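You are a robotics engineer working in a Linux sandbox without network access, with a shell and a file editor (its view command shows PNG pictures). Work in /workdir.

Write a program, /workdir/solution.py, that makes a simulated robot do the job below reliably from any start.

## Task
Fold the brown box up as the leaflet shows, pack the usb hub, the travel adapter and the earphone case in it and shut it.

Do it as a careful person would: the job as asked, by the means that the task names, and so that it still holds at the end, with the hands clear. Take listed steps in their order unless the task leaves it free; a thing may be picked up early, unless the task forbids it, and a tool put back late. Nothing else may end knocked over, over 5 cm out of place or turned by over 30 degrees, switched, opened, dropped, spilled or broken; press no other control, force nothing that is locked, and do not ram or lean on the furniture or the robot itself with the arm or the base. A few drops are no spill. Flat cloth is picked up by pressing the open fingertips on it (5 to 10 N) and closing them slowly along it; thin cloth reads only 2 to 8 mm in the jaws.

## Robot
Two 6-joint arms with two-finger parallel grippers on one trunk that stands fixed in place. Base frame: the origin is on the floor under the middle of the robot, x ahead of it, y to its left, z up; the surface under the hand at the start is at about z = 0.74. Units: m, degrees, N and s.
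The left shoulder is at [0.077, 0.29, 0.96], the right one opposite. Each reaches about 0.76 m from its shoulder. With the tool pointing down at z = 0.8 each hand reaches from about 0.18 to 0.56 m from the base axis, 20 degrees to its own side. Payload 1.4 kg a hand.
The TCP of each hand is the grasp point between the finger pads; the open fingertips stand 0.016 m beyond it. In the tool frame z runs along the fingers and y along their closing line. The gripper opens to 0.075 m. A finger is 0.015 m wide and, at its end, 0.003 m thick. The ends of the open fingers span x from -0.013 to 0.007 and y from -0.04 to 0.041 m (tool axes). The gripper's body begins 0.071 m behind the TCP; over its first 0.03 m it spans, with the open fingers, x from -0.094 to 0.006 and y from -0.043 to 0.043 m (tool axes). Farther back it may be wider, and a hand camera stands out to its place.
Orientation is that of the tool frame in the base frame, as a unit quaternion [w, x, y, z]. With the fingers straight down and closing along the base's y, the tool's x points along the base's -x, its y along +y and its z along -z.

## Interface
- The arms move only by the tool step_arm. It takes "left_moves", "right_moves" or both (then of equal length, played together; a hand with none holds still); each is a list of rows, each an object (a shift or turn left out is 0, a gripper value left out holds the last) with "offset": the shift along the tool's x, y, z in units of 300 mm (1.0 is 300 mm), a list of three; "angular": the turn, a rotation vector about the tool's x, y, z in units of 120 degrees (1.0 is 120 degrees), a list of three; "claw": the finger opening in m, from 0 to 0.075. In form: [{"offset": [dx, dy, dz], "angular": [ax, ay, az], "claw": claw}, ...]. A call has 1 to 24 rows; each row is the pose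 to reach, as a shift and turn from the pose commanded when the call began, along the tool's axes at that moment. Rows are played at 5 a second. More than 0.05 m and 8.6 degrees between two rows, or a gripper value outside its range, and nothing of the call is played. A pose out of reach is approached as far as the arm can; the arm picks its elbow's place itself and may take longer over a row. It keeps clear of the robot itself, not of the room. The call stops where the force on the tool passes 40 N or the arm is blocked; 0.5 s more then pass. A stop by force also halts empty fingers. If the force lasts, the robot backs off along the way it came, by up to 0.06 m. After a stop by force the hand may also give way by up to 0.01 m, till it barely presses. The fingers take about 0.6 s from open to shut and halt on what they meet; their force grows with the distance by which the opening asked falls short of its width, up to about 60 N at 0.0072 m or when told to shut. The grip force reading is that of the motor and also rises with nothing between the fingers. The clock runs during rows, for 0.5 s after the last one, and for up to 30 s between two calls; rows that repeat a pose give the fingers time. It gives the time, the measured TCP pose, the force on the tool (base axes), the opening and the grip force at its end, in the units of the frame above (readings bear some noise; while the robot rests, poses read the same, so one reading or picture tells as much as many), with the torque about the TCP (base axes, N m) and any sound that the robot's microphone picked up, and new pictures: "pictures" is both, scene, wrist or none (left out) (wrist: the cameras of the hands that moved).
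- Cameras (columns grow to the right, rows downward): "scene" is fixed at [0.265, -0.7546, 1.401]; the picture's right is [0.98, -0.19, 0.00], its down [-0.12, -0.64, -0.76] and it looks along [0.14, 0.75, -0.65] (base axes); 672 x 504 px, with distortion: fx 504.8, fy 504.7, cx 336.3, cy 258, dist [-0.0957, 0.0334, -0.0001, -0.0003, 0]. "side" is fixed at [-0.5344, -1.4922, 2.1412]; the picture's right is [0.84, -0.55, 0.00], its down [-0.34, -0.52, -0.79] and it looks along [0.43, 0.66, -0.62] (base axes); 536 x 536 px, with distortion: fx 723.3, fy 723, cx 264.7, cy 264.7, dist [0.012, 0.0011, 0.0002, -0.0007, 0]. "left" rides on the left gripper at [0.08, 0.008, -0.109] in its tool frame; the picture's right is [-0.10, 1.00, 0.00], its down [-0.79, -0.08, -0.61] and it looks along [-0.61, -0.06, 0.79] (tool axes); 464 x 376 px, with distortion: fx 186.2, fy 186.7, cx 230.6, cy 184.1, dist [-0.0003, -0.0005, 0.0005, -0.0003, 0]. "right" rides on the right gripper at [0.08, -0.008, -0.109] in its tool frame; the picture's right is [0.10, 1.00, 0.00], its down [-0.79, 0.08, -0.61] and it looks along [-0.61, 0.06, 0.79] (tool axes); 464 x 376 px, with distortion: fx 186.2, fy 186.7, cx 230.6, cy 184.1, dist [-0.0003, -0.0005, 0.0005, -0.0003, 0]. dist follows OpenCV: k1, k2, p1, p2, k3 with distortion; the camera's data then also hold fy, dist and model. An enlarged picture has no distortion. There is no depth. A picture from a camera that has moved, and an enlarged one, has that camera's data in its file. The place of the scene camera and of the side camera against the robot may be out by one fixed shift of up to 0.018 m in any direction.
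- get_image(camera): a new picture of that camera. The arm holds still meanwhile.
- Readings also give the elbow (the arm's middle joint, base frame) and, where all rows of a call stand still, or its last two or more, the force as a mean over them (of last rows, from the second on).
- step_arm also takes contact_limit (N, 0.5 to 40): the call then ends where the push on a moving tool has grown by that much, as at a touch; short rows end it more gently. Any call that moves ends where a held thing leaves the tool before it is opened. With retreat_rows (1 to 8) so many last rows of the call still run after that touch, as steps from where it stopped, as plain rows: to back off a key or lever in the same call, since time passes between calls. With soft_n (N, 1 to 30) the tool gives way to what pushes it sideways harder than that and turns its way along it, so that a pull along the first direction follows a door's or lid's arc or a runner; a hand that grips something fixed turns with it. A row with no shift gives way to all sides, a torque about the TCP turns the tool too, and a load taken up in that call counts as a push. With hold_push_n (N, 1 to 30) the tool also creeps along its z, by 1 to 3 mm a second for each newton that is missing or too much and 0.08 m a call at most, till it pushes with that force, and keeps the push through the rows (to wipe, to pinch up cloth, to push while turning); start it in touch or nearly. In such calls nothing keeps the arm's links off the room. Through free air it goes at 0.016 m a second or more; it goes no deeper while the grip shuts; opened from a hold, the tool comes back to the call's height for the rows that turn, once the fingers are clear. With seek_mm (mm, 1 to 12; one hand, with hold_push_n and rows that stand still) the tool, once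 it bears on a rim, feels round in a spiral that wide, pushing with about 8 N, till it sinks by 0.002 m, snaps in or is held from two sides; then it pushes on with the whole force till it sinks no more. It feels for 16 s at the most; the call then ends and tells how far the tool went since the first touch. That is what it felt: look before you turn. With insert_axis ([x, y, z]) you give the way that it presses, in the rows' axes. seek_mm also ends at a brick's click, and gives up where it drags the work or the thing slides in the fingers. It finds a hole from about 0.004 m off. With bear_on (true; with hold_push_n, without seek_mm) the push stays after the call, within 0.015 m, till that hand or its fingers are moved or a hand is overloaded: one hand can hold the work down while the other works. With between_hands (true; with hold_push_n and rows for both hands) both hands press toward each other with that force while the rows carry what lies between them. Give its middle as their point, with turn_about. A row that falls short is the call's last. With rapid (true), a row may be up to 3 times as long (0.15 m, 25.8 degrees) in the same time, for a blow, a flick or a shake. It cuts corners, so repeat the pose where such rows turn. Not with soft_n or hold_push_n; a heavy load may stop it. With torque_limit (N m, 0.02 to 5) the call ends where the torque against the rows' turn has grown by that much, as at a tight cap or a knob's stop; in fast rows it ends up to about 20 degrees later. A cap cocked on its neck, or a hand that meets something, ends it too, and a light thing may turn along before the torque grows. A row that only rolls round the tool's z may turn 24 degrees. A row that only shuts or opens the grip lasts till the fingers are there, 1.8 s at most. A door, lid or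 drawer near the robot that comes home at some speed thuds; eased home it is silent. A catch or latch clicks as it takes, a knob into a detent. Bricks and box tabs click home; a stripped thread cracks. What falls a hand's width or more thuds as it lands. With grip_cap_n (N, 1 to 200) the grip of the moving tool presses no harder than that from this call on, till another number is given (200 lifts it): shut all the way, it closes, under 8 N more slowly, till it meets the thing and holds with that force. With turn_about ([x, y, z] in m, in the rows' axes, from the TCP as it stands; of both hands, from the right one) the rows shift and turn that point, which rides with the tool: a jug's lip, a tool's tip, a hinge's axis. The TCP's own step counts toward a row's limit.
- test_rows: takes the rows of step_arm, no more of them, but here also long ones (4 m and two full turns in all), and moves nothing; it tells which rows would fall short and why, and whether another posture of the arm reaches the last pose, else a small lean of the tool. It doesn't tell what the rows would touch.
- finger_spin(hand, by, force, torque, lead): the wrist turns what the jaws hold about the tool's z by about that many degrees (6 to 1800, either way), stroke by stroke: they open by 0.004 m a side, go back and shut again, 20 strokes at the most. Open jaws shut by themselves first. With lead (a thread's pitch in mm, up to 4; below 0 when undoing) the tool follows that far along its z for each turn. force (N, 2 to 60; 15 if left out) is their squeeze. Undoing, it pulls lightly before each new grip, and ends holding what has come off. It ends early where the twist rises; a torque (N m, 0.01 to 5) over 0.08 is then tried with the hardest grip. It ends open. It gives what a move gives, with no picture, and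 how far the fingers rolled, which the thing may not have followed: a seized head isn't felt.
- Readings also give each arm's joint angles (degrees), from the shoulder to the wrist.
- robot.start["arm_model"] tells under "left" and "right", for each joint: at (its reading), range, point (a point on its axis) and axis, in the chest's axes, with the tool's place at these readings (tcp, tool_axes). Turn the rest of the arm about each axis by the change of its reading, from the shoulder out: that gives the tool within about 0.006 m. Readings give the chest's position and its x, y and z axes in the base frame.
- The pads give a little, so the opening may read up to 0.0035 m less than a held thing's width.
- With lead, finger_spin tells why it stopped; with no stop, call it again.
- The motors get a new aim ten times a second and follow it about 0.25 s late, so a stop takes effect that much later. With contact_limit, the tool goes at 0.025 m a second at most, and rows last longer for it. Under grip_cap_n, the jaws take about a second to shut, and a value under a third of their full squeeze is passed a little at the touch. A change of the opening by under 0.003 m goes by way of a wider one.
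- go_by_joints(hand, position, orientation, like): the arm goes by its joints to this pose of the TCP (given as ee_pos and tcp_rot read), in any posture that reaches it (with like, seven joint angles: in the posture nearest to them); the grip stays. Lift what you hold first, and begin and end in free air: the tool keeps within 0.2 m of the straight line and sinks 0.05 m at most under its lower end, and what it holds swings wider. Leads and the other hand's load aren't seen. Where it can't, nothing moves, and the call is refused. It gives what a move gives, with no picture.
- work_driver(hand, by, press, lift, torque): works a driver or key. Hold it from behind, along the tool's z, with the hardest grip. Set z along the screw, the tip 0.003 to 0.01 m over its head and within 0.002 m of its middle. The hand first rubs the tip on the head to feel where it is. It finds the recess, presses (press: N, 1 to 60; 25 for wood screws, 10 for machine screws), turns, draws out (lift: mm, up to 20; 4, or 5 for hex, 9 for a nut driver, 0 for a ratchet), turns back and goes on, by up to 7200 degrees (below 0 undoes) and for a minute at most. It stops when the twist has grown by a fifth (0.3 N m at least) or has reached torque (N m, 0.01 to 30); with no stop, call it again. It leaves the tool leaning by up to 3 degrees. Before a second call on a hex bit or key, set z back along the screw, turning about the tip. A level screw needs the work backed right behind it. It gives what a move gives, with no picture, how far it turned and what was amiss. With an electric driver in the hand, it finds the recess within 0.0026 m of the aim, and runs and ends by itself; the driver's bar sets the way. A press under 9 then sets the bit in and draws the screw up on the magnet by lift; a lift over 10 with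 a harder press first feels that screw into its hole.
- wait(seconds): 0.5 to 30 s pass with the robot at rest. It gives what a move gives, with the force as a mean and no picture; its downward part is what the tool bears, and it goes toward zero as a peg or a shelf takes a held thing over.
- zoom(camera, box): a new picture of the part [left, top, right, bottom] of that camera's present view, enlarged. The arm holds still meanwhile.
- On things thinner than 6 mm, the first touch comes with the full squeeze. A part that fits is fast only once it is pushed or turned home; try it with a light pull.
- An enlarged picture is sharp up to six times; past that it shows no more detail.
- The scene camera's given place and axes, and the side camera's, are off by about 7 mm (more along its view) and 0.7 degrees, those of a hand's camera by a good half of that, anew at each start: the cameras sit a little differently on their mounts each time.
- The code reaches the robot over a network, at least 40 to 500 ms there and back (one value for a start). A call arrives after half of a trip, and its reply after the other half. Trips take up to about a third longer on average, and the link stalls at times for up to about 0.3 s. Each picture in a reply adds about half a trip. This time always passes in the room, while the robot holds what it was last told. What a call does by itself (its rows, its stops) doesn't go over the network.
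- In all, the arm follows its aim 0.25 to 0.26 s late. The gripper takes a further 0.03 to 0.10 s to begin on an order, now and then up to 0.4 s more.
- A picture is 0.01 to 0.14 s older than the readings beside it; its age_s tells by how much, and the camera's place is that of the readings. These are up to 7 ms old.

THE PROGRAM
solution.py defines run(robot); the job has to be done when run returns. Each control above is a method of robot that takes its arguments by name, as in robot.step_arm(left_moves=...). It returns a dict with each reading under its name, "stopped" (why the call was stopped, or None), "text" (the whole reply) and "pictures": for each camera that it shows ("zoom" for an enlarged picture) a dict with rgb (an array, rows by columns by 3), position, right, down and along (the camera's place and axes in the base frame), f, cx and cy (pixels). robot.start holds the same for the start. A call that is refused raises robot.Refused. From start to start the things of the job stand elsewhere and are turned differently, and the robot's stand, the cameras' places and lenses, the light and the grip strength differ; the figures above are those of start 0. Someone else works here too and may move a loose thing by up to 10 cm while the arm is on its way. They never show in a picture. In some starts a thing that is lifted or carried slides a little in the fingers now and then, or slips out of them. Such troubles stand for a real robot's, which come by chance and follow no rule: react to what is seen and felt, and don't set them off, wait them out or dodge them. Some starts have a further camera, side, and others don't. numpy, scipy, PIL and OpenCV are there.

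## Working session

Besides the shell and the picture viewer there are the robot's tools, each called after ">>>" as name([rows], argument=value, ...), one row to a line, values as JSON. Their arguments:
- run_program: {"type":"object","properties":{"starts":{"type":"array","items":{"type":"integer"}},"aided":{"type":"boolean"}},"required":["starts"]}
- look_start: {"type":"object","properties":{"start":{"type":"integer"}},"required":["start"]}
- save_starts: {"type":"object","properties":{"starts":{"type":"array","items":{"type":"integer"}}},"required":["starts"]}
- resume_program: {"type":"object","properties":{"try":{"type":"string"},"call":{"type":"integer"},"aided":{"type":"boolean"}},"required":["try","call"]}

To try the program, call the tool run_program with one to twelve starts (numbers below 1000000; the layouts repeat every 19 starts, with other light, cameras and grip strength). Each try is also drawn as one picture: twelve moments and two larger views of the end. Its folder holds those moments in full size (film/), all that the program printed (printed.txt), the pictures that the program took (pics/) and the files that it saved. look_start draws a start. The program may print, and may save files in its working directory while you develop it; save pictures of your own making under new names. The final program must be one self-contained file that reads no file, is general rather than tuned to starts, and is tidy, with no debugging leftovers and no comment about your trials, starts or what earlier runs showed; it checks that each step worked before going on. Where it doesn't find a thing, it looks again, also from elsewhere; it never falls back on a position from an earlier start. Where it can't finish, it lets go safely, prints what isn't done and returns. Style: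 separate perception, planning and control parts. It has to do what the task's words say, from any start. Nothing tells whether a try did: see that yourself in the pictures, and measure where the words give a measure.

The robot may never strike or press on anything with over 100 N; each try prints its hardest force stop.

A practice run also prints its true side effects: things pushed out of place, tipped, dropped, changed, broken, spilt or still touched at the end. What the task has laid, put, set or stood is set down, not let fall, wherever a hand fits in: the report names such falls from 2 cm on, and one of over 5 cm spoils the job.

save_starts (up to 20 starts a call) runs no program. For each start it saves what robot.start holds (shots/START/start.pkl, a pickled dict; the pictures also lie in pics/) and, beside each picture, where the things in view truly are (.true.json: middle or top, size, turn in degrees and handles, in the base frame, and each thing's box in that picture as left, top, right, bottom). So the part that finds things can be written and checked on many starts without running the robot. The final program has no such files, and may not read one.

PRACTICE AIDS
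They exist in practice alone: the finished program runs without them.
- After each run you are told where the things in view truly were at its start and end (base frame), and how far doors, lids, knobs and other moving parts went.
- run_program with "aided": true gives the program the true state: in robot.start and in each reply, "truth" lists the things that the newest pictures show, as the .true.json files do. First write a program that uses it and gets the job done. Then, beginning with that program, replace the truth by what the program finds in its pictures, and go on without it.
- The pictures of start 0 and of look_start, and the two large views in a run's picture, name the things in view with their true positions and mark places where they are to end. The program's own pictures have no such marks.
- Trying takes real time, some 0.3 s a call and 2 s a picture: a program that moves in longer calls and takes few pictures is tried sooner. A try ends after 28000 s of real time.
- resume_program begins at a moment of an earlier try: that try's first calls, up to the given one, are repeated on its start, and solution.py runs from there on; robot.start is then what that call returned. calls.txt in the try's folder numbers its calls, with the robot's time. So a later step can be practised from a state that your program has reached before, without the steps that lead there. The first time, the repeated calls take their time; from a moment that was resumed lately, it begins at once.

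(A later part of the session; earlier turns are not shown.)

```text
truly, at the start (base frame, m): brown box middle [0.372, 0.149, 0.742], turned -161.0 degrees; usb hub middle [0.513, 0.419, 0.749], turned 18.0 degrees; brown box inside top [0.373, 0.148, 0.743], turned -161.0 degrees; travel adapter middle [0.546, 0.028, 0.756], turned 121.0 degrees; earphone case middle [0.518, -0.13, 0.755], turned 125.0 degrees; lattice grid middle [0.362, -0.395, 0.749], turned 0.0 degrees; brown box front wall middle [0.336, 0.256, 0.742], turned to -0.0 degrees (shut 90.0, open 0.0); brown box wall top middle [0.327, 0.283, 0.742], turned to 0.0 degrees (shut 90.0, open 0.0); brown box inner wall middle [0.318, 0.31, 0.742], turned to 0.0 degrees (shut 90.0, open 0.0); brown box right front ear middle [0.235, 0.222, 0.742], turned to -0.0 degrees (shut 90.0, open 0.0); brown box right side middle [0.271, 0.115, 0.742], turned to -0.0 degrees (shut 90.0, open 0.0); brown box left front ear middle [0.438, 0.29, 0.741], turned to 0.0 degrees (shut 90.0, open 0.0); brown box left side middle [0.474, 0.183, 0.741], turned to 0.0 degrees (shut 90.0, open 0.0); brown box back wall middle [0.408, 0.043, 0.741], turned to -0.0 degrees (shut 90.0, open 0.0); brown box right back ear middle [0.306, 0.009, 0.742], turned to 0.0 degrees (shut 90.0, open 0.0); brown box left back ear middle [0.509, 0.077, 0.741], turned to 0.0 degrees (shut 90.0, open 0.0)
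truly, at the end (base frame, m): brown box middle [0.396, 0.069, 0.741], turned 177.0 degrees; usb hub middle [0.389, 0.033, 0.752], turned -3.0 degrees; brown box inside top [0.396, 0.067, 0.743], turned 177.0 degrees; travel adapter middle [0.427, 0.095, 0.757], turned 88.0 degrees; lattice grid middle [0.362, -0.395, 0.749], turned 0.0 degrees; brown box wall top middle [0.4, 0.153, 0.793], turned to 84.6 degrees (shut 90.0, open 0.0); brown box right front ear middle [0.348, 0.155, 0.767], turned to 89.6 degrees (shut 90.0, open 0.0); brown box front wall middle [0.401, 0.156, 0.767], turned to 89.5 degrees (shut 90.0, open 0.0); brown box inner wall middle [0.4, 0.149, 0.768], turned to 94.6 degrees (shut 90.0, open 0.0); brown box lid flap middle [0.4, 0.144, 0.765], turned to 85.3 degrees (shut 90.0, open 0.0); brown box left front ear middle [0.453, 0.15, 0.767], turned to 89.6 degrees (shut 90.0, open 0.0); brown box right side middle [0.315, 0.073, 0.767], turned to 89.9 degrees (shut 90.0, open 0.0); brown box right lid wing middle [0.319, 0.069, 0.77], turned to 89.1 degrees (shut 90.0, open 0.0); brown box lid middle [0.396, 0.062, 0.789], turned to 94.5 degrees (shut 90.0, open 0.0); brown box left lid wing middle [0.473, 0.061, 0.77], turned to 88.0 degrees (shut 90.0, open 0.0); brown box left side middle [0.477, 0.065, 0.767], turned to 89.7 degrees (shut 90.0, open 0.0)
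truly, parts that move: brown box front wall turns from 90 (shut) to 0 (open) degrees: -0 at the start, -0.3 to 90.6 on the way, 89.5 at the end; brown box wall top turns from 90 (shut) to 0 (open) degrees: 0 at the start, -0.3 to 87.2 on the way, 84.6 at the end; brown box inner wall turns from 90 (shut) to 0 (open) degrees: 0 at the start, 0 to 138 on the way, 94.6 at the end; brown box right front ear turns from 90 (shut) to 0 (open) degrees: -0 at the start, -41.8 to 147.9 on the way, 89.6 at the end; brown box right side turns from 90 (shut) to 0 (open) degrees: -0 at the start, -0 to 150.2 on the way, 89.9 at the end; brown box left front ear turns from 90 (shut) to 0 (open) degrees: 0 at the start, -19.7 to 146.4 on the way, 89.6 at the end; brown box left side turns from 90 (shut) to 0 (open) degrees: 0 at the start, 0 to 143.3 on the way, 89.7 at the end; brown box back wall turns from 90 (shut) to 0 (open) degrees: -0 at the start, -0.4 to 90.5 on the way, 87.7 at the end
The box is folded, packed and shut.

start 73: the program ran to its end; ended at 1921 s after 865 calls; force stops 0; side effects: none; picture: runs/104_start73/film.png
truly, at the start (base frame, m): brown box middle [0.355, -0.095, 0.742], turned -168.0 degrees; usb hub middle [0.513, 0.123, 0.749], turned -105.0 degrees; brown box inside top [0.356, -0.097, 0.743], turned -168.0 degrees; travel adapter middle [0.546, -0.008, 0.754], turned 177.0 degrees; earphone case middle [0.516, -0.25, 0.754], turned -59.0 degrees; brown box inner wall middle [0.32, 0.071, 0.742], turned to -0.0 degrees (shut 90.0, open 0.0); brown box back wall middle [0.378, -0.205, 0.742], turned to -0.0 degrees (shut 90.0, open 0.0); brown box wall top middle [0.326, 0.043, 0.742], turned to -0.0 degrees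 (shut 90.0, open 0.0); brown box right back ear middle [0.273, -0.226, 0.741], turned to 0.0 degrees (shut 90.0, open 0.0); brown box front wall middle [0.332, 0.015, 0.742], turned to -0.0 degrees (shut 90.0, open 0.0); brown box right lid wing middle [0.306, -0.333, 0.742], turned to -0.0 degrees (shut 90.0, open 0.0); brown box lid middle [0.4, -0.31, 0.742], turned to 0.0 degrees (shut 90.0, open 0.0); brown box left front ear middle [0.437, 0.037, 0.742], turned to -0.0 degrees (shut 90.0, open 0.0); brown box right side middle [0.25, -0.117, 0.741], turned to 0.0 degrees (shut 90.0, open 0.0); brown box right front ear middle [0.227, -0.007, 0.741], turned to 0.0 degrees (shut 90.0, open 0.0); brown box left back ear middle [0.483, -0.182, 0.742], turned to 0.0 degrees (shut 90.0, open 0.0)
truly, at the end (base frame, m): brown box middle [0.391, 0.025, 0.741], turned -179.0 degrees; usb hub middle [0.386, -0.012, 0.752], turned -179.0 degrees; brown box inside top [0.391, 0.024, 0.743], turned -179.0 degrees; travel adapter middle [0.421, 0.063, 0.757], turned 91.0 degrees; earphone case middle [0.357, 0.048, 0.755], turned -179.0 degrees; brown box wall top middle [0.389, 0.109, 0.793], turned to 87.0 degrees (shut 90.0, open 0.0); brown box right front ear middle [0.337, 0.108, 0.767], turned to 89.6 degrees (shut 90.0, open 0.0); brown box front wall middle [0.389, 0.112, 0.767], turned to 89.4 degrees (shut 90.0, open 0.0); brown box inner wall middle [0.389, 0.105, 0.768], turned to 92.1 degrees (shut 90.0, open 0.0); brown box lid flap middle [0.389, 0.101, 0.765], turned to 85.2 degrees (shut 90.0, open 0.0); brown box left front ear middle [0.441, 0.11, 0.767], turned to 89.6 degrees (shut 90.0, open 0.0); brown box right back ear middle [0.34, -0.059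, 0.767], turned to 89.7 degrees (shut 90.0, open 0.0); brown box back wall middle [0.393, -0.062, 0.767], turned to 87.7 degrees (shut 90.0, open 0.0); lattice grid middle [0.362, -0.545, 0.749], turned 0.0 degrees; brown box right side middle [0.309, 0.023, 0.767], turned to 89.7 degrees (shut 90.0, open 0.0); brown box left back ear middle [0.446, -0.057, 0.767], turned to 89.7 degrees (shut 90.0, open 0.0)
truly, parts that move: brown box inner wall turns from 90 (shut) to 0 (open) degrees: -0 at the start, -0 to 123.8 on the way, 92.1 at the end; brown box back wall turns from 90 (shut) to 0 (open) degrees: -0 at the start, -0.4 to 90.5 on the way, 87.7 at the end; brown box wall top turns from 90 (shut) to 0 (open) degrees: -0 at the start, -0 to 88.7 on the way, 87 at the end; brown box right back ear turns from 90 (shut) to 0 (open) degrees: 0 at the start, -68.2 to 157.8 on the way, 89.7 at the end; brown box front wall turns from 90 (shut) to 0 (open) degrees: -0 at the start, -1.1 to 95.1 on the way, 89.4 at the end; brown box right lid wing turns from 90 (shut) to 0 (open) degrees: -0 at the start, -0 to 154.1 on the way, 89.1 at the end; brown box lid turns from 90 (shut) to 0 (open) degrees: 0 at the start, -1.4 to 94.6 on the way, 94.6 at the end; brown box left front ear turns from 90 (shut) to 0 (open) degrees: -0 at the start, -19.2 to 144 on the way, 89.6 at the end
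The box is folded, packed and shut.

start 74: the program ran to its end; ended at 1796 s after 695 calls; force stops 1, the hardest at 40 N; side effects: none; picture: runs/104_start74/film.png
truly, at the start (base frame, m): brown box middle [0.361, 0.14, 0.742], turned 166.0 degrees; usb hub middle [0.538, 0.159, 0.751], turned 18.0 degrees; brown box inside top [0.361, 0.138, 0.743], turned 166.0 degrees; travel adapter middle [0.543, 0.066, 0.754], turned -134.0 degrees; earphone case middle [0.53, -0.146, 0.752], turned -69.0 degrees; brown box lid middle [0.308, -0.073, 0.742], turned to 0.0 degrees (shut 90.0, open 0.0); brown box right lid wing middle [0.214, -0.052, 0.741], turned to 0.0 degrees (shut 90.0, open 0.0); brown box front wall middle [0.389, 0.249, 0.742], turned to 0.0 degrees (shut 90.0, open 0.0); brown box right side middle [0.257, 0.166, 0.742], turned to 0.0 degrees (shut 90.0, open 0.0); brown box right front ear middle [0.285, 0.275, 0.741], turned to 0.0 degrees (shut 90.0, open 0.0); brown box wall top middle [0.396, 0.277, 0.742], turned to -0.0 degrees (shut 90.0, open 0.0); brown box back wall middle [0.334, 0.031, 0.742], turned to -0.0 degrees (shut 90.0, open 0.0); brown box right back ear middle [0.231, 0.058, 0.742], turned to -0.0 degrees (shut 90.0, open 0.0); brown box inner wall middle [0.403, 0.305, 0.742], turned to -0.0 degrees (shut 90.0, open 0.0); brown box lid flap middle [0.283, -0.172, 0.741], turned to 0.0 degrees (shut 90.0, open 0.0); brown box left lid wing middle [0.401, -0.099, 0.742], turned to -0.0 degrees (shut 90.0, open 0.0)
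truly, at the end (base frame, m): brown box middle [0.388, 0.061, 0.741], turned -178.0 degrees; usb hub middle [0.384, 0.023, 0.752], turned 3.0 degrees; brown box inside top [0.388, 0.059, 0.743], turned -178.0 degrees; travel adapter middle [0.419, 0.09, 0.757], turned 92.0 degrees; earphone case middle [0.353, 0.087, 0.755], turned 1.0 degrees; lattice grid middle [0.362, -0.395, 0.749], turned 0.0 degrees; brown box wall top middle [0.385, 0.145, 0.793], turned to 86.0 degrees (shut 90.0, open 0.0); brown box right front ear middle [0.333, 0.143, 0.767], turned to 89.6 degrees (shut 90.0, open 0.0); brown box front wall middle [0.385, 0.148, 0.767], turned to 89.5 degrees (shut 90.0, open 0.0); brown box inner wall middle [0.386, 0.141, 0.768], turned to 93.2 degrees (shut 90.0, open 0.0); brown box lid flap middle [0.386, 0.136, 0.765], turned to 85.3 degrees (shut 90.0, open 0.0); brown box right side middle [0.307, 0.059, 0.767], turned to 90.1 degrees (shut 90.0, open 0.0); brown box right lid wing middle [0.311, 0.054, 0.769], turned to 89.3 degrees (shut 90.0, open 0.0); brown box lid middle [0.388, 0.054, 0.789], turned to 94.5 degrees (shut 90.0, open 0.0); brown box right back ear middle [0.338, -0.024, 0.767], turned to 89.6 degrees (shut 90.0, open 0.0); brown box back wall middle [0.391, -0.026, 0.767], turned to 87.8 degrees (shut 90.0, open 0.0)
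truly, parts that move: brown box lid turns from 90 (shut) to 0 (open) degrees: 0 at the start, -1 to 94.5 on the way, 94.5 at the end; brown box right lid wing turns from 90 (shut) to 0 (open) degrees: 0 at the start, 0 to 157.9 on the way, 89.3 at the end; brown box front wall turns from 90 (shut) to 0 (open) degrees: 0 at the start, -0.5 to 90.6 on the way, 89.5 at the end; brown box right side turns from 90 (shut) to 0 (open) degrees: 0 at the start, 0 to 151 on the way, 90.1 at the end; brown box right front ear turns from 90 (shut) to 0 (open) degrees: 0 at the start, -44.8 to 149 on the way, 89.6 at the end; brown box wall top turns from 90 (shut) to 0 (open) degrees: -0 at the start, -0.6 to 88.7 on the way, 86 at the end; brown box back wall turns from 90 (shut) to 0 (open) degrees: -0 at the start, -0.4 to 90.5 on the way, 87.8 at the end; brown box right back ear turns from 90 (shut) to 0 (open) degrees: -0 at the start, -44.8 to 159.2 on the way, 89.6 at the end
The box is folded, packed and shut.

start 75: the program ran to its end; ended at 1644 s after 726 calls; force stops 0; side effects: none; picture: runs/104_start75/film.png
truly, at the start (base frame, m): brown box middle [0.32, 0.05, 0.741], turned 178.0 degrees; usb hub middle [0.53, 0.223, 0.749], turned -22.0 degrees; brown box inside top [0.32, 0.049, 0.743], turned 178.0 degrees; travel adapter middle [0.522, 0.045, 0.754], turned -100.0 degrees; earphone case middle [0.527, -0.077, 0.752], turned -64.0 degrees; brown box wall top middle [0.323, 0.192, 0.741], turned to -0.0 degrees (shut 90.0, open 0.0); brown box inner wall middle [0.324, 0.22, 0.741], turned to 0.0 degrees (shut 90.0, open 0.0); brown box front wall middle [0.323, 0.163, 0.741], turned to -0.0 degrees (shut 90.0, open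 0.0); brown box left front ear middle [0.43, 0.16, 0.741], turned to -0.0 degrees (shut 90.0, open 0.0); brown box right front ear middle [0.216, 0.166, 0.741], turned to -0.0 degrees (shut 90.0, open 0.0); brown box left side middle [0.427, 0.048, 0.741], turned to -0.0 degrees (shut 90.0, open 0.0); brown box right back ear middle [0.21, -0.058, 0.741], turned to 0.0 degrees (shut 90.0, open 0.0); brown box back wall middle [0.317, -0.062, 0.741], turned to -0.0 degrees (shut 90.0, open 0.0); brown box right side middle [0.213, 0.053, 0.741], turned to -0.0 degrees (shut 90.0, open 0.0); brown box right lid wing middle [0.217, -0.169, 0.741], turned to 0.0 degrees (shut 90.0, open 0.0); brown box lid middle [0.314, -0.169, 0.741], turned to 0.0 degrees (shut 90.0, open 0.0)
truly, at the end (base frame, m): brown box middle [0.396, 0.071, 0.741], turned -179.0 degrees; usb hub middle [0.397, 0.035, 0.752], turned 1.0 degrees; brown box inside top [0.396, 0.069, 0.743], turned -179.0 degrees; travel adapter middle [0.428, 0.106, 0.757], turned -90.0 degrees; earphone case middle [0.368, 0.094, 0.755], turned 1.0 degrees; lattice grid middle [0.362, -0.395, 0.749], turned 0.0 degrees; brown box wall top middle [0.395, 0.154, 0.793], turned to 86.0 degrees (shut 90.0, open 0.0); brown box right front ear middle [0.342, 0.153, 0.767], turned to 89.6 degrees (shut 90.0, open 0.0); brown box front wall middle [0.395, 0.158, 0.767], turned to 89.5 degrees (shut 90.0, open 0.0); brown box inner wall middle [0.395, 0.15, 0.768], turned to 93.3 degrees (shut 90.0, open 0.0); brown box lid flap middle [0.395, 0.146, 0.766], turned to 85.4 degrees (shut 90.0, open 0.0); brown box left front ear middle [0.447, 0.155, 0.767], turned to 89.6 degrees (shut 90.0, open 0.0); brown box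 right side middle [0.314, 0.069, 0.767], turned to 89.8 degrees (shut 90.0, open 0.0); brown box right lid wing middle [0.318, 0.065, 0.77], turned to 88.0 degrees (shut 90.0, open 0.0); brown box lid middle [0.396, 0.064, 0.79], turned to 94.3 degrees (shut 90.0, open 0.0); brown box right back ear middle [0.344, -0.014, 0.767], turned to 89.5 degrees (shut 90.0, open 0.0)
truly, parts that move: brown box wall top turns from 90 (shut) to 0 (open) degrees: -0 at the start, -0.2 to 88.7 on the way, 86 at the end; brown box inner wall turns from 90 (shut) to 0 (open) degrees: 0 at the start, 0 to 138.2 on the way, 93.3 at the end; brown box front wall turns from 90 (shut) to 0 (open) degrees: -0 at the start, -0.3 to 90.6 on the way, 89.5 at the end; brown box left front ear turns from 90 (shut) to 0 (open) degrees: -0 at the start, -18.9 to 149.2 on the way, 89.6 at the end; brown box right front ear turns from 90 (shut) to 0 (open) degrees: -0 at the start, -35.7 to 148.3 on the way, 89.6 at the end; brown box left side turns from 90 (shut) to 0 (open) degrees: -0 at the start, -0 to 143.1 on the way, 89.6 at the end; brown box right back ear turns from 90 (shut) to 0 (open) degrees: 0 at the start, -35.7 to 158.1 on the way, 89.5 at the end; brown box back wall turns from 90 (shut) to 0 (open) degrees: -0 at the start, -0.4 to 90.5 on the way, 87.7 at the end
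The box is folded, packed and shut.
```

```bash
cd /workdir; cmp solution.py solution_v2.py && echo same; ls runs/104_start67 | head; cat runs/104_start67/printed.txt | tail -20; tail -30 runs/104_start67/calls.txt | cut -c1-200; wc -l src/*.py
```

```text
same
calls.txt
film
film.png
pics
printed.txt
solution.py
Not done: pack the items, shut the lid, take the hands away (there is no way to take the usb hub).
626 1532.0 s step_arm
627 1537.7 s step_arm
628 1539.2 s step_arm
629 1541.3 s step_arm
630 1543.1 s step_arm
631 1545.7 s step_arm
632 1546.0 s get_image
633 1550.2 s step_arm
634 1550.5 s get_image
635 1553.0 s step_arm
636 1554.5 s step_arm
637 1556.0 s step_arm
638 1559.2 s step_arm
639 1564.8 s step_arm
640 1566.3 s step_arm
641 1568.4 s step_arm
642 1570.3 s step_arm
643 1572.7 s step_arm
644 1573.1 s get_image
645 1575.2 s go_by_joints
646 1576.3 s go_by_joints
647 1578.0 s step_arm
648 1580.1 s step_arm
649 1583.0 s step_arm
650 1584.9 s go_by_joints
651 1586.0 s go_by_joints
652 1588.0 s go_by_joints
653 1589.1 s go_by_joints
654 1591.0 s go_by_joints
655 1592.1 s go_by_joints
   225 src/a_geo.py
   147 src/b_things.py
     3 src/build.py
   407 src/c_see.py
   352 src/d_plan.py
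   179 src/e_arms.py
   218 src/f_work.py
   290 src/g_fold.py
   170 src/h_job.py
  1991 total
```

View /workdir/runs/104_start67/film.png

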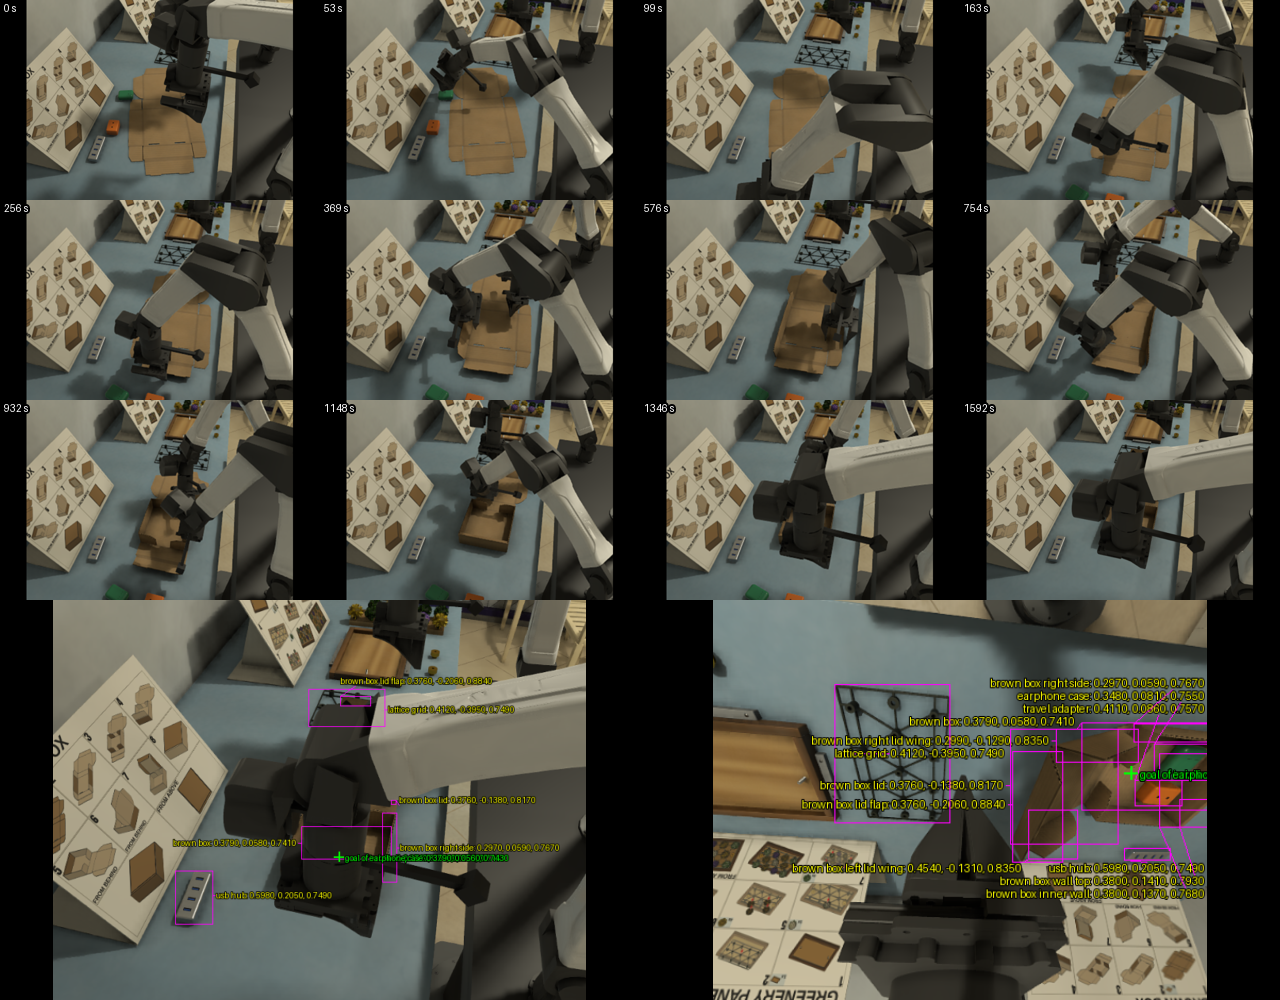

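```bash
cd /workdir; cat src/d_plan.py; cat src/h_job.py
```

```text
# ---------------------------------------------------------------- planning

WORK_AREA = prism(both_halves([(150, 235), (150, -365)]), 0)[0]
PARKING_STRIP = prism(both_halves([(100, 345), (100, 235)]), 0)[0]
STATION_X, DRAWN_IN, PUSHED_OUT = 0.388, vec(-0.028, 0, 0), vec(0.009, 0, 0)
FRONT_FLAT = {"front wall": 0, "wall top": 0, "inner wall": 24}, (5, 2, 6)
FRONT_SLIPPED = {"front wall": 28, "wall top": 6, "inner wall": 55}, (13, 4, 15)
FRONT_SPRUNG = {"front wall": 52, "wall top": 31, "inner wall": 73}, (5, 4, 8)
FRONT_LOCKED = {"front wall": 90, "wall top": 86, "inner wall": 94}, 2
ROLL_X, HEEL = -56, 25
LID_RAISED = {"back wall": 38, "lid": -3}, 8
LID_SPRUNG = {"back wall": 52, "lid": 45, "flap": 62}, 10
LID_AJAR = {"back wall": 85, "lid": 72, "flap": 65}, 8
LID_SHUT = {"back wall": 88, "lid": 92, "flap": 86}, 5
READY_TO_PACK = {**FRONT_LOCKED[0], **LID_RAISED[0], "flap": 62,
                 **{end + " " + part: 90 for end in END.values() for part in ("side", "front ear", "back ear", "wing")}}
SLOTS = {"usb hub": (0, -36), "earphone case": (-31, 26), "travel adapter": (40, 26)}

Grasp = namedtuple("Grasp", "hand pose width opening")
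Transfer = namedtuple("Transfer", "grasp goal foot")


def look_pose(hand, x, y, z, yaw, lean):
    """A fingertip pose of the left hand, or its mirror image for the right one."""
    return Pose(vec(x, SIDE[hand] * y, z), rz(SIDE[hand] * yaw) @ ry(-lean) @ DOWN)


SURVEY = [{h: look_pose(h, *view) for h, view in zip(HANDS, pair)} for pair in [
    ((0.30, 0.17, 0.95, 0, 0), (0.30, 0.17, 0.95, 0, 0)), ((0.43, 0.32, 0.92, 20, 22), (0.40, 0.03, 0.90, -70, 12)),
    ((0.43, 0.20, 0.91, 0, 25), (0.45, 0.12, 0.90, -15, 25)), ((0.45, 0.06, 0.90, -25, 25), (0.44, 0.28, 0.91, 0, 25)),
    ((0.38, 0.06, 0.89, -80, 12), (0.40, 0.36, 0.92, 30, 15)), ((0.38, 0.17, 0.89, 60, 0), (0.36, 0.20, 0.89, -110, 0)),
    ((0.32, 0.20, 0.89, -120, 0), (0.38, 0.17, 0.89, 60, 0))]]

# Places (box frame), leans about x and turns of both hands that are like those of the folding.
WORK_VIEWS = [(((100, 70, 75), 0, -90), ((90, -260, 75), 30, 90)), (((-50, 50, 75), -22, -90), ((-50, -250, 75), 0, 90)),
              (((85, 50, 75), -38, -90), ((0, -310, 70), 5, 0)), (((0, 60, 80), -50, 0), ((0, -230, 85), 45, 0)),
              (((0, 200, 75), -30, 0), ((85, -50, 75), 38, 90)), (((0, 160, 70), 0, 0), ((-30, -70, 80), 35, 90)),
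              (((70, 120, 75), -20, 60), ((70, -120, 75), 20, -60)), (((-40, 110, 75), -25, 60), ((-40, -110, 75), 25, -60))]

# Places (box frame) and turns of the left hand from which a side's angle shows: a small one, and one near the upright.
SIDE_VIEWS = {1: 2 * [((60, 20, 75), rz(45) @ DOWN)], -1: [((-90, 0, 75), DOWN), ((-40, 0, 75), rz(45) @ DOWN)]}


def heading(R):
    """The turn of a tool about the upright, in degrees from the one that has its camera toward the robot."""
    M = R @ DOWN
    return np.degrees(np.arctan2(M[1, 0] - M[0, 1], M[0, 0] + M[1, 1]))


def between(a, b, step=0.03):
    """Poses from a to b. The wrist turns the way that it can: never through the backward heading."""
    turn = heading(b.R) - heading(a.R)
    level = Pose(b.p, rz(-turn) @ b.R)
    n = 1 + int(max(np.linalg.norm(b.p - a.p) / step, abs(turn) / 7, a.gap(level)[1] / 7))
    return [Pose(a.toward(level, t).p, rz(turn * t) @ a.toward(level, t).R) for t in np.linspace(0, 1, n + 1)]


@cache
def gripper_points(opening):
    """Points on the outside of the hand, from the middle of the fingertips."""
    points = []
    for back in (0, 7, 14, 21, 28, 36, 45, 55, 70):
        low, high = np.interp(back, (0, 30, 42, 55), (-6.5, -38, -62, -104)), np.interp(back, (0, 55), (6.5, 11))
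        thick = np.interp(back, (0, 15, 30, 50, 55), (2, 6, 10, 20, 26))
        points += [(x, k * (opening * 500 + y), -back) for x in np.linspace(low, high, int((high - low) / 9) + 2)
                   for y in (0, thick) for k in (-1, 1)]
    points += [(x, y, -83) for x in range(-100, 11, 10) for y in range(-50, 51, 10)]
    points += [(x, y, -back) for x, back in ((35, 112), (50, 112), (65, 110), (80, 108), (95, 108), (110, 120))
               for y in (-24, -8, 8, 24)]
    points += [(38 * np.cos(a), 38 * np.sin(a), -back) for a in np.arange(0, 6.2, 0.4) for back in (120, 160, 200, 250)]
    return np.array(points) * MM


class Relief:
    """How high the things on the table stand, each taken to be wider by a margin."""

    def __init__(self, table, box, items, margin):
        self.table, heights = table, table.heights.copy()
        for name, pose in box.poses().items():
            if name:
                skin = pose(PANELS[name].skin)
                np.maximum.at(heights, table.cells(skin), (skin[:, 2] - TABLE_Z).astype(np.float32))
        for item in items:
            heights = np.maximum(heights, table.cover([item.block]) * np.float32(item.foot + item.size[2] * MM))
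        size = 2 * round(margin / table.CELL) + 1
        self.heights = cv2.dilate(heights, cv2.getStructuringElement(cv2.MORPH_ELLIPSE, (size, size)))

    def room(self, points):
        return (points[:, 2] - TABLE_Z - self.heights[self.table.cells(points)]).min()

    def over(self, poses, points, gap):
        """These poses of a body, raised to one arch that keeps its points this far over everything."""
        need = np.array([pose.p[2] + max(0, gap - self.room(pose(points))) for pose in poses])
        need = np.max([need, np.r_[need[1:], 0], np.r_[0, need[:-1]]], 0)
        arch = np.minimum(np.maximum.accumulate(need), np.maximum.accumulate(need[::-1])[::-1])
        return [Pose(np.r_[pose.p[:2], z], pose.R) for pose, z in zip(poses, arch)]


def choose_station(table):
    """Where to fold the box: square to the robot, with room for the hands and, beside it, for the items."""
    def cost(y):
        taken = [(table.cover([on_table(STATION_X, y, 0)(area)]) > table.free).sum() for area in (WORK_AREA, PARKING_STRIP)]
        return abs(y - 0.05) + 3e-4 * taken[0] + 5e-5 * taken[1]
    return vec(STATION_X, min(np.arange(0.02, 0.101, 0.005), key=cost), 0)


def keep_clear(table, box, station):
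    """The part of the table that the blank passes over on its way to the station, and that the work there takes."""
    goal = np.r_[station + DRAWN_IN, box.state[3:]]
    swept = table.cover([s for t in np.linspace(0, 1, 12) for s in box.solids(box.state + (goal - box.state) * t)])
    return cv2.dilate(swept, np.ones((9, 9))) | table.cover([on_table(*station)(WORK_AREA)])


def is_packed(item, box):
    corners = box.frame.inv()(item.block)
    return np.abs(corners[:, :2]).max() < 0.074 and np.abs(corners[:, :2].mean(0)).max() < 0.055


def carry(item, move, relief):
    """The fingertips' way with the item, as low as what stands between allows."""
    points = np.vstack([gripper_points(move.grasp.width), move.grasp.pose.inv()(item.sole)])
    ends = [frame * move.grasp.pose for frame in (item.frame, on_table(*move.goal, move.foot))]
    return relief.over(between(*ends, 0.02), points, 0.013) + ends[1:]


class Planner:
    """Chooses grasps, and places to put the items."""

    def __init__(self, models, table, items, station):
        self.models, self.table, self.items, self.ready = models, table, items, Box(*station)
        for crease, angle in READY_TO_PACK.items():
            self.ready.expect(crease, angle, 1)

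    def outward(self, hand, point):
        return np.r_[point[:2] - self.models[hand].points[0][:2], 0]

    def leaning(self, hand, *points):
        """The tool down, leaning as far as it must to get at these points and to keep its camera off the robot."""
        out = max((self.outward(hand, p) for p in points), key=np.linalg.norm)
        lean, back = np.clip((np.linalg.norm(out) - 0.42) / 0.25, 0, 0.7), 0.335 - min(p[0] for p in points)
        return ry(np.clip(400 * back, 0, 20)) @ rot(cross(unit(out), UP) * lean) @ DOWN

    def tracks(self, box, goal):
        """The ways of two fingertips, well apart on flat card and within easy reach, that take the box to the goal."""
        frames = [on_table(*(box.state[:3] + (goal - box.state[:3]) * t)) for t in np.linspace(0, 1, 5)]
        xs = (0, 60, -60) if max(box.angle(end + " side") for end in END.values()) < 20 else (0,)
        lefts = product(xs, (10, 60, 110) if box.angle("front wall") < 20 else (10,))
        rights = product(xs, (-180, -220, -270) + ((-115,) if len(xs) > 1 else ()))

        def track(spot):
            return [frame(vec(*spot, 2) * MM) for frame in frames]

        def cost(hand, spot):
            far = max(np.linalg.norm(self.outward(hand, p)) for p in track(spot))
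            near = 0.335 - min(p[0] for p in track(spot))
            return 0.1 * far + max(far - 0.42, 0) + 3 * max(near, 0) + 0.3 * MM * abs(spot[0])
        pairs = [(left, right) for left, right in product(lefts, rights) if left[1] - right[1] > 185]
        return dict(zip(HANDS, map(track, min(pairs, key=lambda pair: sum(map(cost, HANDS, pair))))))

    def view(self, point, swing=0):
        """A hand and its pose to look at a point from, straight on or swung round it."""
        hand = "left" if point[1] > 0 else "right"
        out = self.outward(hand, point)
        way = rz(swing) @ unit(out)
        spot = np.r_[point[:2], TABLE_Z + 0.13] - 0.05 * way
        spot[:2] = np.clip(spot[:2], (0.3, -0.45), (0.5, 0.42))
        R = self.leaning(hand, spot + 0.04 * way) @ DOWN @ rz(np.degrees(np.arctan2(way[1], way[0]))) @ DOWN
        return hand, Pose(spot, R)

    def fits(self, hand, pose, points, relief):
        if np.linalg.norm(self.outward(hand, pose(vec(0, 0, -0.25)))) > 0.5:
            return False
        points, model = pose(points), self.models[hand]
        off_robot = (points[:, 0] > np.where(points[:, 2] < 0.872, 0.188, 0.14)).all()
        return (off_robot and relief.room(points) > 0 and model.reaches(pose)
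                and model.reaches(pose.shifted(0.05 * UP), 0.05))

    def grasps(self, item, relief, askew, hands):
        """The ways to take the item as it lies, the best ones first. Askew ones turn it as the jaws shut."""
        turns = (0, 90, 180, 270) if item.size[0] < (65 if askew else 55) else (0, 180)
        ways = [(max(lean / 20, -lean / 5) + abs(twist) / 5 + abs(roll) / 3 + (gap < 20)
                 + (turn % 180 > 0) * (1 if item.size[0] < 55 else 6), turn, lean, twist, roll, gap)
                for turn in turns for lean in (0, 10, 18, 25, 32, 39, 46) + (-10, -19) * askew
                for twist in (0,) + (-12, 12, -24, 24) * askew for roll in (0,) + (-9, 9) * askew for gap in (26, 17)]
        for _, turn, lean, twist, roll, gap in sorted(ways):
            width = item.size[0 if turn % 180 else 1]
            opening = min(75, width + gap + abs(twist))
            R = rz(turn + twist) @ ry(-lean) @ rx(roll) @ DOWN
            height = 4.5 + 6.5 * abs(R[2, 0]) + opening / 2 * abs(R[2, 1])
            pose = Pose((item.size[2] / 2 * UP + R[:, 2] * (height - item.size[2] / 2) / R[2, 2]) * MM, R)
            points = gripper_points(opening * MM)
            for hand in sorted(hands, key=lambda h: np.linalg.norm(self.outward(h, item.state))):
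                if self.fits(hand, item.frame * pose, points, relief):
                    yield Grasp(hand, pose, width * MM, opening * MM)

    def transfers(self, item, box, goals, foot, askew=True, highest=0.11, gap=0.005):
        """The grasps and goals (a function of the hand) that go together, the best ones first."""
        others = [i for i in self.items if i is not item]
        whole, without, wide = (Relief(self.table, box, things, margin)
                                for things, margin in ((self.items, gap), (others, gap), (others, 0.01)))
        goals, tried = {h: goals(h) for h in HANDS}, {h: 0 for h in HANDS}
        for grasp in self.grasps(item, whole, askew, [h for h in HANDS if len(goals[h])]):
            hand, points = grasp.hand, gripper_points(grasp.width + 0.012)
            tried[hand] += 1
            fitting = (g for g in goals[hand] if self.fits(hand, on_table(*g, foot) * grasp.pose, points, without))
            for goal in islice(fitting, 3 if tried[hand] < 16 else 0):
                move = Transfer(grasp, goal, foot)
                if all(p.p[2] < TABLE_Z + highest and self.models[hand].reaches(p, 0.05)
                       for p in carry(item, move, wide)[::2]):
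                    yield move

    def first(self, item, moves, then):
        """The first of some moves after which there is a next one."""
        state, foot = item.state, item.foot
        for move in islice(moves, 10):
            item.state, item.foot = move.goal, move.foot
            onward = then()
            item.state, item.foot = state, foot
            if onward:
                return move
        return None

    def packing(self, item, box, anyhow=False):
        """A move of the item into the box: to its slot or, failing that, anyhow to where there is room."""
        spots = sorted(product(range(-49, 50, 3), range(-51, 52, 3)), key=lambda s: np.linalg.norm(vec(*s) - SLOTS[item.name]))
        tiers = [(spots[:25], 0.005, 0.0665), (spots[::5], 0.005, 0.0665), (spots[::2], 0.0025, 0.072)]
        for near, gap, bound in tiers[:3 if anyhow else 1]:
            relief = Relief(self.table, box, [i for i in self.items if i is not item], gap)
            goals = [np.r_[box.frame(vec(x, y, 0) * MM)[:2], box.state[2] + turn] for x, y in near
                     for turn in (0, 180, 90, 270)[:4 if item.size[0] < 55 or len(near) > 25 else 2]]
            goals = [g for g in goals if np.abs(box.frame.inv()(on_table(*g)(item.sole))).max() < bound
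                     and relief.room(on_table(*g, 0.005)(item.sole)) > 0]
            moves = self.transfers(item, box, lambda hand: goals, 0.003, False, 0.2 if anyhow else 0.11, gap)
            if move := next(moves, None):
                return move
        return None

    def tidying(self, item, box):
        """A move of a packed item that lies astray, to its slot or near it."""
        move = self.packing(item, box, anyhow=True)
        if move and (np.linalg.norm(move.goal[:2] - item.state[:2]) > 0.008
                     or abs((move.goal[2] - item.state[2] + 90) % 180 - 90) > 20):
            return move
        return None

    def bare_places(self, item, blocked, least_y):
        """For each hand, the places for the item on the bare table outside the blocked part, the handiest first."""
        table = self.table
        taken = blocked | cv2.dilate(table.cover([i.block for i in self.items if i is not item]), np.ones((21, 21)))
        room = cv2.distanceTransform((table.free > taken).view(np.uint8), cv2.DIST_L2, 3) * table.CELL
        places = np.array([(x, y, 0) for x in np.arange(0.27, 0.63, 0.01) for y in np.arange(least_y, 0.5, 0.01)])
        places = places[room[table.cells(places)] > 0.02]
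        turns = range(0, 360, 20)
        spots = np.vstack([places + (0, 0, turn) for turn in turns])
        slack = np.concatenate([room[table.cells(places[:, None] + item.sole @ rz(turn).T)].min(1) for turn in turns])
        spots, slack = spots[slack > 0.006], slack[slack > 0.006]

        def goals(hand):
            out = spots[:, :2] - self.models[hand].points[0][:2]
            far = np.linalg.norm(out, axis=1)
            across = np.abs(np.sin(np.radians(spots[:, 2]) - np.arctan2(out[:, 1], out[:, 0])))
            cost = (np.maximum(far - 0.44, 0) + np.maximum(0.3 - far, 0) - 3 * np.minimum(slack, 0.02) + 0.05 * across
                    + 0.1 * np.linalg.norm(spots[:, :2] - item.state[:2], axis=1))
            order = np.argsort(cost)
            order = order[far[order] < 0.56]
            return spots[np.r_[order[:40], order[40:1200:13]]]
        return goals

    def stowing(self, item, box, blocked):
        """A move of the item to a place beyond the front wall, from where the way into the box is short and low."""
        moves = self.transfers(item, box, self.bare_places(item, blocked, 0.1), 0.0)
        return self.first(item, moves, lambda: self.packing(item, self.ready))

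    def handing_over(self, item, box, blocked):
        """A move of the item to a place between the hands, from where it can be stowed."""
        relief = Relief(self.table, box, [i for i in self.items if i is not item], 0.02)
        spots = [vec(x, y, turn) for x in np.arange(0.36, 0.53, 0.02) for y in np.arange(-0.1, 0.13, 0.02)
                 for turn in (0, 180, 90, 270)]
        spots = [s for s in spots if relief.room(on_table(*s, 0.005)(item.sole)) > 0
                 and np.abs(box.frame.inv()(on_table(*s).p)).max() > 0.08]
        spots.sort(key=lambda s: max(np.linalg.norm(self.outward(h, s)) for h in HANDS) + abs(s[0] - 0.46))
        if not len(self.bare_places(item, blocked, 0.1)("left")):
            return None
        moves = self.transfers(item, box, lambda hand: spots, 0.003)
        return self.first(item, moves, lambda: self.stowing(item, box, blocked))

    def clearing(self, item, box, blocked):
        """A move of the item to any place outside the blocked part."""
        return next(self.transfers(item, box, self.bare_places(item, blocked, -0.5), 0.0), None)

    def drawing(self, item, box, blocked):
        """A way to draw an item that can't be grasped, by the shut fingers on its top, to where it can be."""
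        relief = Relief(self.table, box, [i for i in self.items if i is not item], 0.0025)
        goals = [item.state + rz(turn) @ vec(length, 0, 0) for length in (0.04, 0.07) for turn in range(0, 360, 30)]
        goals.sort(key=lambda g: np.linalg.norm(g[:2] - (0.42, np.clip(item.state[1], -0.27, 0.27))))

        def moves():
            for goal, hand in product(goals, HANDS):
                tip = Pose(item.frame(item.size[2] * MM * UP), self.leaning(hand, item.state, goal))
                shifts = [(goal - item.state) * t for t in (0, 0.5, 1)]
                if (all(relief.room(item.frame(item.sole) + s + 0.005 * UP) > 0 for s in shifts[1:])
                        and all(self.fits(hand, tip.shifted(s), gripper_points(0.0), relief) for s in shifts)):
                    yield Transfer(Grasp(hand, item.frame.inv() * tip, 0.0, 0.0), goal, item.foot)
        return self.first(item, moves(), lambda: self.clearing(item, box, blocked))


class Crease:
    """A crease in the box frame (mm): a point of it, the way out along its flat panel, that panel's length and width."""

    def __init__(self, name, point, out, length, width, normal=UP):
        self.name, self.point, self.out, self.normal = name, vec(*point), vec(*out), vec(*normal)
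        self.length, self.width, self.axis = length, width, cross(out, normal)

    def turn(self, angle):
        return rot(self.axis * np.radians(angle))

    def along(self, angle):
        return self.turn(angle) @ self.out

    def face(self, angle):
        return self.turn(angle) @ self.normal

    def moment(self, angle):
        return crease_moment(self.width, angle)


def crease_moment(width, angle):
    """What a crease of this width takes (N mm) to be folded to this angle; past the first degrees it yields."""
    return 1.1 * width * np.radians(np.interp(angle, (0, 8, 21, 45, 90, 137, 180), (0, 8, 15, 27, 46, 60, 70)))


KEPT = 0.64


def sprung(angle):
    """Where a crease springs back to from this angle."""
    return KEPT * (angle - 13)


def wall_point(wall, top, inner):
    """Where a leaning fingertip takes the inner wall near its edge, at these angles of the three creases (y, z in mm)."""
    angles = np.cumsum([wall, top, inner])
    along, off = np.interp(angles[2], (13, 55), (44.5, 40)), np.interp(angles[2], (13, 60), (9.4, 4.5))
    lengths, ways = vec(51.2, 6.7, along, off), np.radians(np.r_[angles, angles[2] - 90])
    return vec(86.6 + lengths @ np.cos(ways), max(2, 1.5 + lengths @ np.sin(ways)))


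def lid_point(wall, lid, along, depth=0, x=0):
    """A point of the lid, or that far off its inner face, at these angles of back wall and lid (box frame, mm)."""
    w, t = np.radians([wall, wall + lid])
    return vec(x, -86.5 - 51 * np.cos(w) - along * np.cos(t) + depth * np.sin(t),
               1.5 + 51 * np.sin(w) + along * np.sin(t) + depth * np.cos(t))
# ---------------------------------------------------------------- the job

class Job(Folder):
    """The steps of the leaflet and the packing; each is checked, and tried again if it hasn't worked."""

    def attempt(self, action, tries=4):
        for left in range(tries - 1, -1, -1):
            try:
                return action()
            except Trouble:
                if not left:
                    raise
                self.let_go()

    def stow_items(self):
        """Put the items out of the blank's way and, as far as there is room, where they are handy for the packing."""
        plan = self.planner
        for _ in range(16):
            blocked = keep_clear(self.table, self.box, self.station)
            in_way = [i for i in self.items if (self.table.cover([i.block]) & blocked).any()]
            todo = in_way + [i for i in self.items if i not in in_way and not plan.packing(i, plan.ready)]
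            ways = (plan.stowing, todo), (plan.handing_over, todo), (plan.clearing, in_way), (plan.drawing, in_way)
            moves = ((item, way(item, self.box, blocked)) for way, items in ways for item in items)
            item, move = next((pair for pair in moves if pair[1]), (None, None))
            if not move:
                break
            self.move_item(item, move)
        if in_way:
            raise Trouble("the %s can't be put aside" % in_way[0].name)

    def make_room(self):
        """Clear the place where the box is to be folded, and draw the blank there."""
        self.stow_items()
        self.stand_by("right")
        self.look_from("left", (0, 60, 110), self.planner.leaning("left", self.box.frame(vec(0, 0.06, 0))))
        self.place_box(self.station + DRAWN_IN)
        self.stow_items()

    def start_inner_wall(self):
        """Lift the end of the front wall off the table, for a finger to get under it later."""
        self.prise("left", Crease("inner wall", (0, 144.5, 1.5), (0, 1, 0), 47.8, 156), DOWN, 22)

    def raise_side(self, k):
        crease = Crease(END[k] + " side", (k * 81.5, 40, 1.5), (k, 0, 0), 50, 167)

        def measure():
            low = self.box.angle(crease.name) < 65
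            for end in () if low else ("front", "back"):
                self.box.expect("%s %s ear" % (END[k], end), -7, 12)
            self.stand_by("right")
            self.look_from("left", *SIDE_VIEWS[k][not low])
        self.place_box(self.station + (DRAWN_IN if k > 0 else PUSHED_OUT))
        self.prise("left", crease, rz(-90) @ DOWN, 16 - 2 * k, 1 - 2 * k, SIDE_VIEWS[k][0])
        self.fold("left", crease, ry(8 * k) @ rx(-22) @ rz(-90) @ DOWN, 85, 148,
                  ((-k * 50, -55, 3), rx(35) @ rz(90 + 20 * k) @ DOWN), measure, staged=True)

    def fold_ear(self, k, hand):
        name = "%s %s ear" % (END[k], "front" if hand == "left" else "back")
        view = (-35 - 25 * k, SIDE[hand] * 30, 80), rz(SIDE[hand] * (30 * k - 90)) @ DOWN
        if self.box.cases:
            self.look_from(hand, *view)
        self.place_box(self.station, (0.012, 0.02, 5))
        self.stand_by(*HANDS)
        self.clamp(OTHER[hand], k)
        self.swing_ear(hand, k, name, 143 if hand == "left" else 153)
        self.arms.follow({OTHER[hand]: self.arms.aim(OTHER[hand])}, rest=0)
        self.arms.grip(OTHER[hand], 0.03, rows=3, grip_cap_n=200)
        self.stand_by(OTHER[hand])
        self.look_from(hand, *view)
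        if self.box.angle(name) < 70:
            raise Trouble("the %s isn't folded in" % name)

    def front_stands(self):
        self.stand_by("right")
        self.look_from("left", (-20, 20, 110), ry(-20) @ DOWN)
        return self.box.angle("front wall") > 80

    def lock_front(self):
        if self.front_stands() and self.arms.clicks >= 2:
            return
        self.place_box(self.station, (0.012, 0.02, 5))
        self.stand_by("right")
        self.look_from("left", (0, 170, 95), rx(-25) @ DOWN)
        self.hold("right", (0, -56, 3), rx(35) @ rz(90) @ DOWN)
        self.arms.clicks = 0
        if self.box.angle("front wall") < 80:
            self.roll_wall()
        else:
            self.travel({"left": self.wall_finger(66, 48, 0, 32, heel=HEEL)[0]}, 0.032)
        self.pinch_wall()
        self.click_wall()
        if not self.front_stands():
            raise Trouble("the tabs don't hold")

    def fold_lid_part(self, k):
        """The near wing (-1), the flap (0) or the far wing (1)."""
        self.place_box(self.station, (0.012, 0.02, 5))
        holder = (0, -190, 3), rx(-42) @ DOWN
        if k:
            crease = Crease(END[k] + " wing", (k * 77.2, -250, 1.5), (k, 0, 0), 41.6, 147)
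            self.prise("right", crease, rz(90) @ DOWN, 17, 1 - 2 * k)
            crease.point[1], R = -260, ry(8 * k) @ rx(30) @ rz(90) @ DOWN
            self.fold("right", crease, R, 86, 154, holder, partial(self.look_from, "right", (k * 30, -270, 80), R, 0.045))
        else:
            crease, R = Crease("flap", (0, -300.7, 1.5), (0, -1, 0), 40.3, 143), rx(10) @ DOWN
            self.prise("right", crease, DOWN, 17)
            self.fold("right", crease, R, 56, 107, holder, partial(self.look_from, "right", (0, -275, 80), R, 0.045))

    def raise_back_wall(self):
        for _ in range(3):
            self.stand_by("right")
            self.look_from("left", (0, 10, 150), rx(-30) @ rz(-80) @ DOWN)
            if self.box.angle("back wall") > 25:
                return
            self.stand_by("left")
            self.place_box(self.station, (0.012, 0.02, 5))
            self.raise_back()
        raise Trouble("the back wall doesn't come up")

    def pack(self):
        plan, box = self.planner, self.box
        plan.ready = box
        for _ in range(10):
            todo = [i for i in self.items if not is_packed(i, box)]
            if not todo:
                return
            blocked = cv2.dilate(self.table.cover(box.solids()), np.ones((33, 33)))
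            stowing, clearing, drawing = (partial(way, blocked=blocked) for way in (plan.stowing, plan.clearing, plan.drawing))
            ways = [(way, [item]) for item in todo for way in (plan.packing, partial(plan.packing, anyhow=True), stowing)]
            ways += [(plan.tidying, [i for i in self.items if i not in todo]), (clearing, todo), (drawing, todo)]
            moves = ((item, way(item, box)) for way, items in ways for item in items)
            item, move = next((pair for pair in moves if pair[1]), (None, None))
            if not move:
                raise Trouble("there is no way to take the " + todo[0].name)
            self.move_item(item, move)
        raise Trouble("the items don't stay in the box")

    def shut(self):
        for _ in range(3):
            self.stand_by("right")
            self.look_from("left", (0, 60, 170), rx(-20) @ rz(-60) @ DOWN)
            if self.box.angle("back wall") + self.box.angle("lid") > 174:
                return
            self.close_lid()
            self.arms.wait(3)
        raise Trouble("the lid doesn't stay shut")

    def steps(self):
        steps = [("find the things", self.survey), ("make room", self.make_room), ("measure the blank", self.refine),
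                 ("start the inner wall", self.start_inner_wall)]
        steps += [("raise the %s side" % END[k], partial(self.raise_side, k)) for k in (1, -1)]
        steps += [("fold in a %s ear" % END[k], partial(self.fold_ear, k, h)) for k in (1, -1) for h in HANDS]
        steps += [("lock the front wall", self.lock_front)]
        steps += [("fold the " + (END[k] + " wing" if k else "flap"), partial(self.fold_lid_part, k)) for k in (0, -1, 1)]
        return steps + [("raise the back wall", self.raise_back_wall), ("pack the items", self.pack),
                        ("shut the lid", self.shut), ("take the hands away", partial(self.stand_by, *HANDS))]


def run(robot):
    job = Job(robot)
    steps = job.steps()
    for i, (_, step) in enumerate(steps):
        try:
            job.attempt(step)
        except (Trouble, robot.Refused) as trouble:
            print("Not done: %s (%s)." % (", ".join(name for name, _ in steps[i:]), trouble))
            with suppress(Trouble, robot.Refused):
                job.let_go()
            return
    print("The box is folded, packed and shut.")
```

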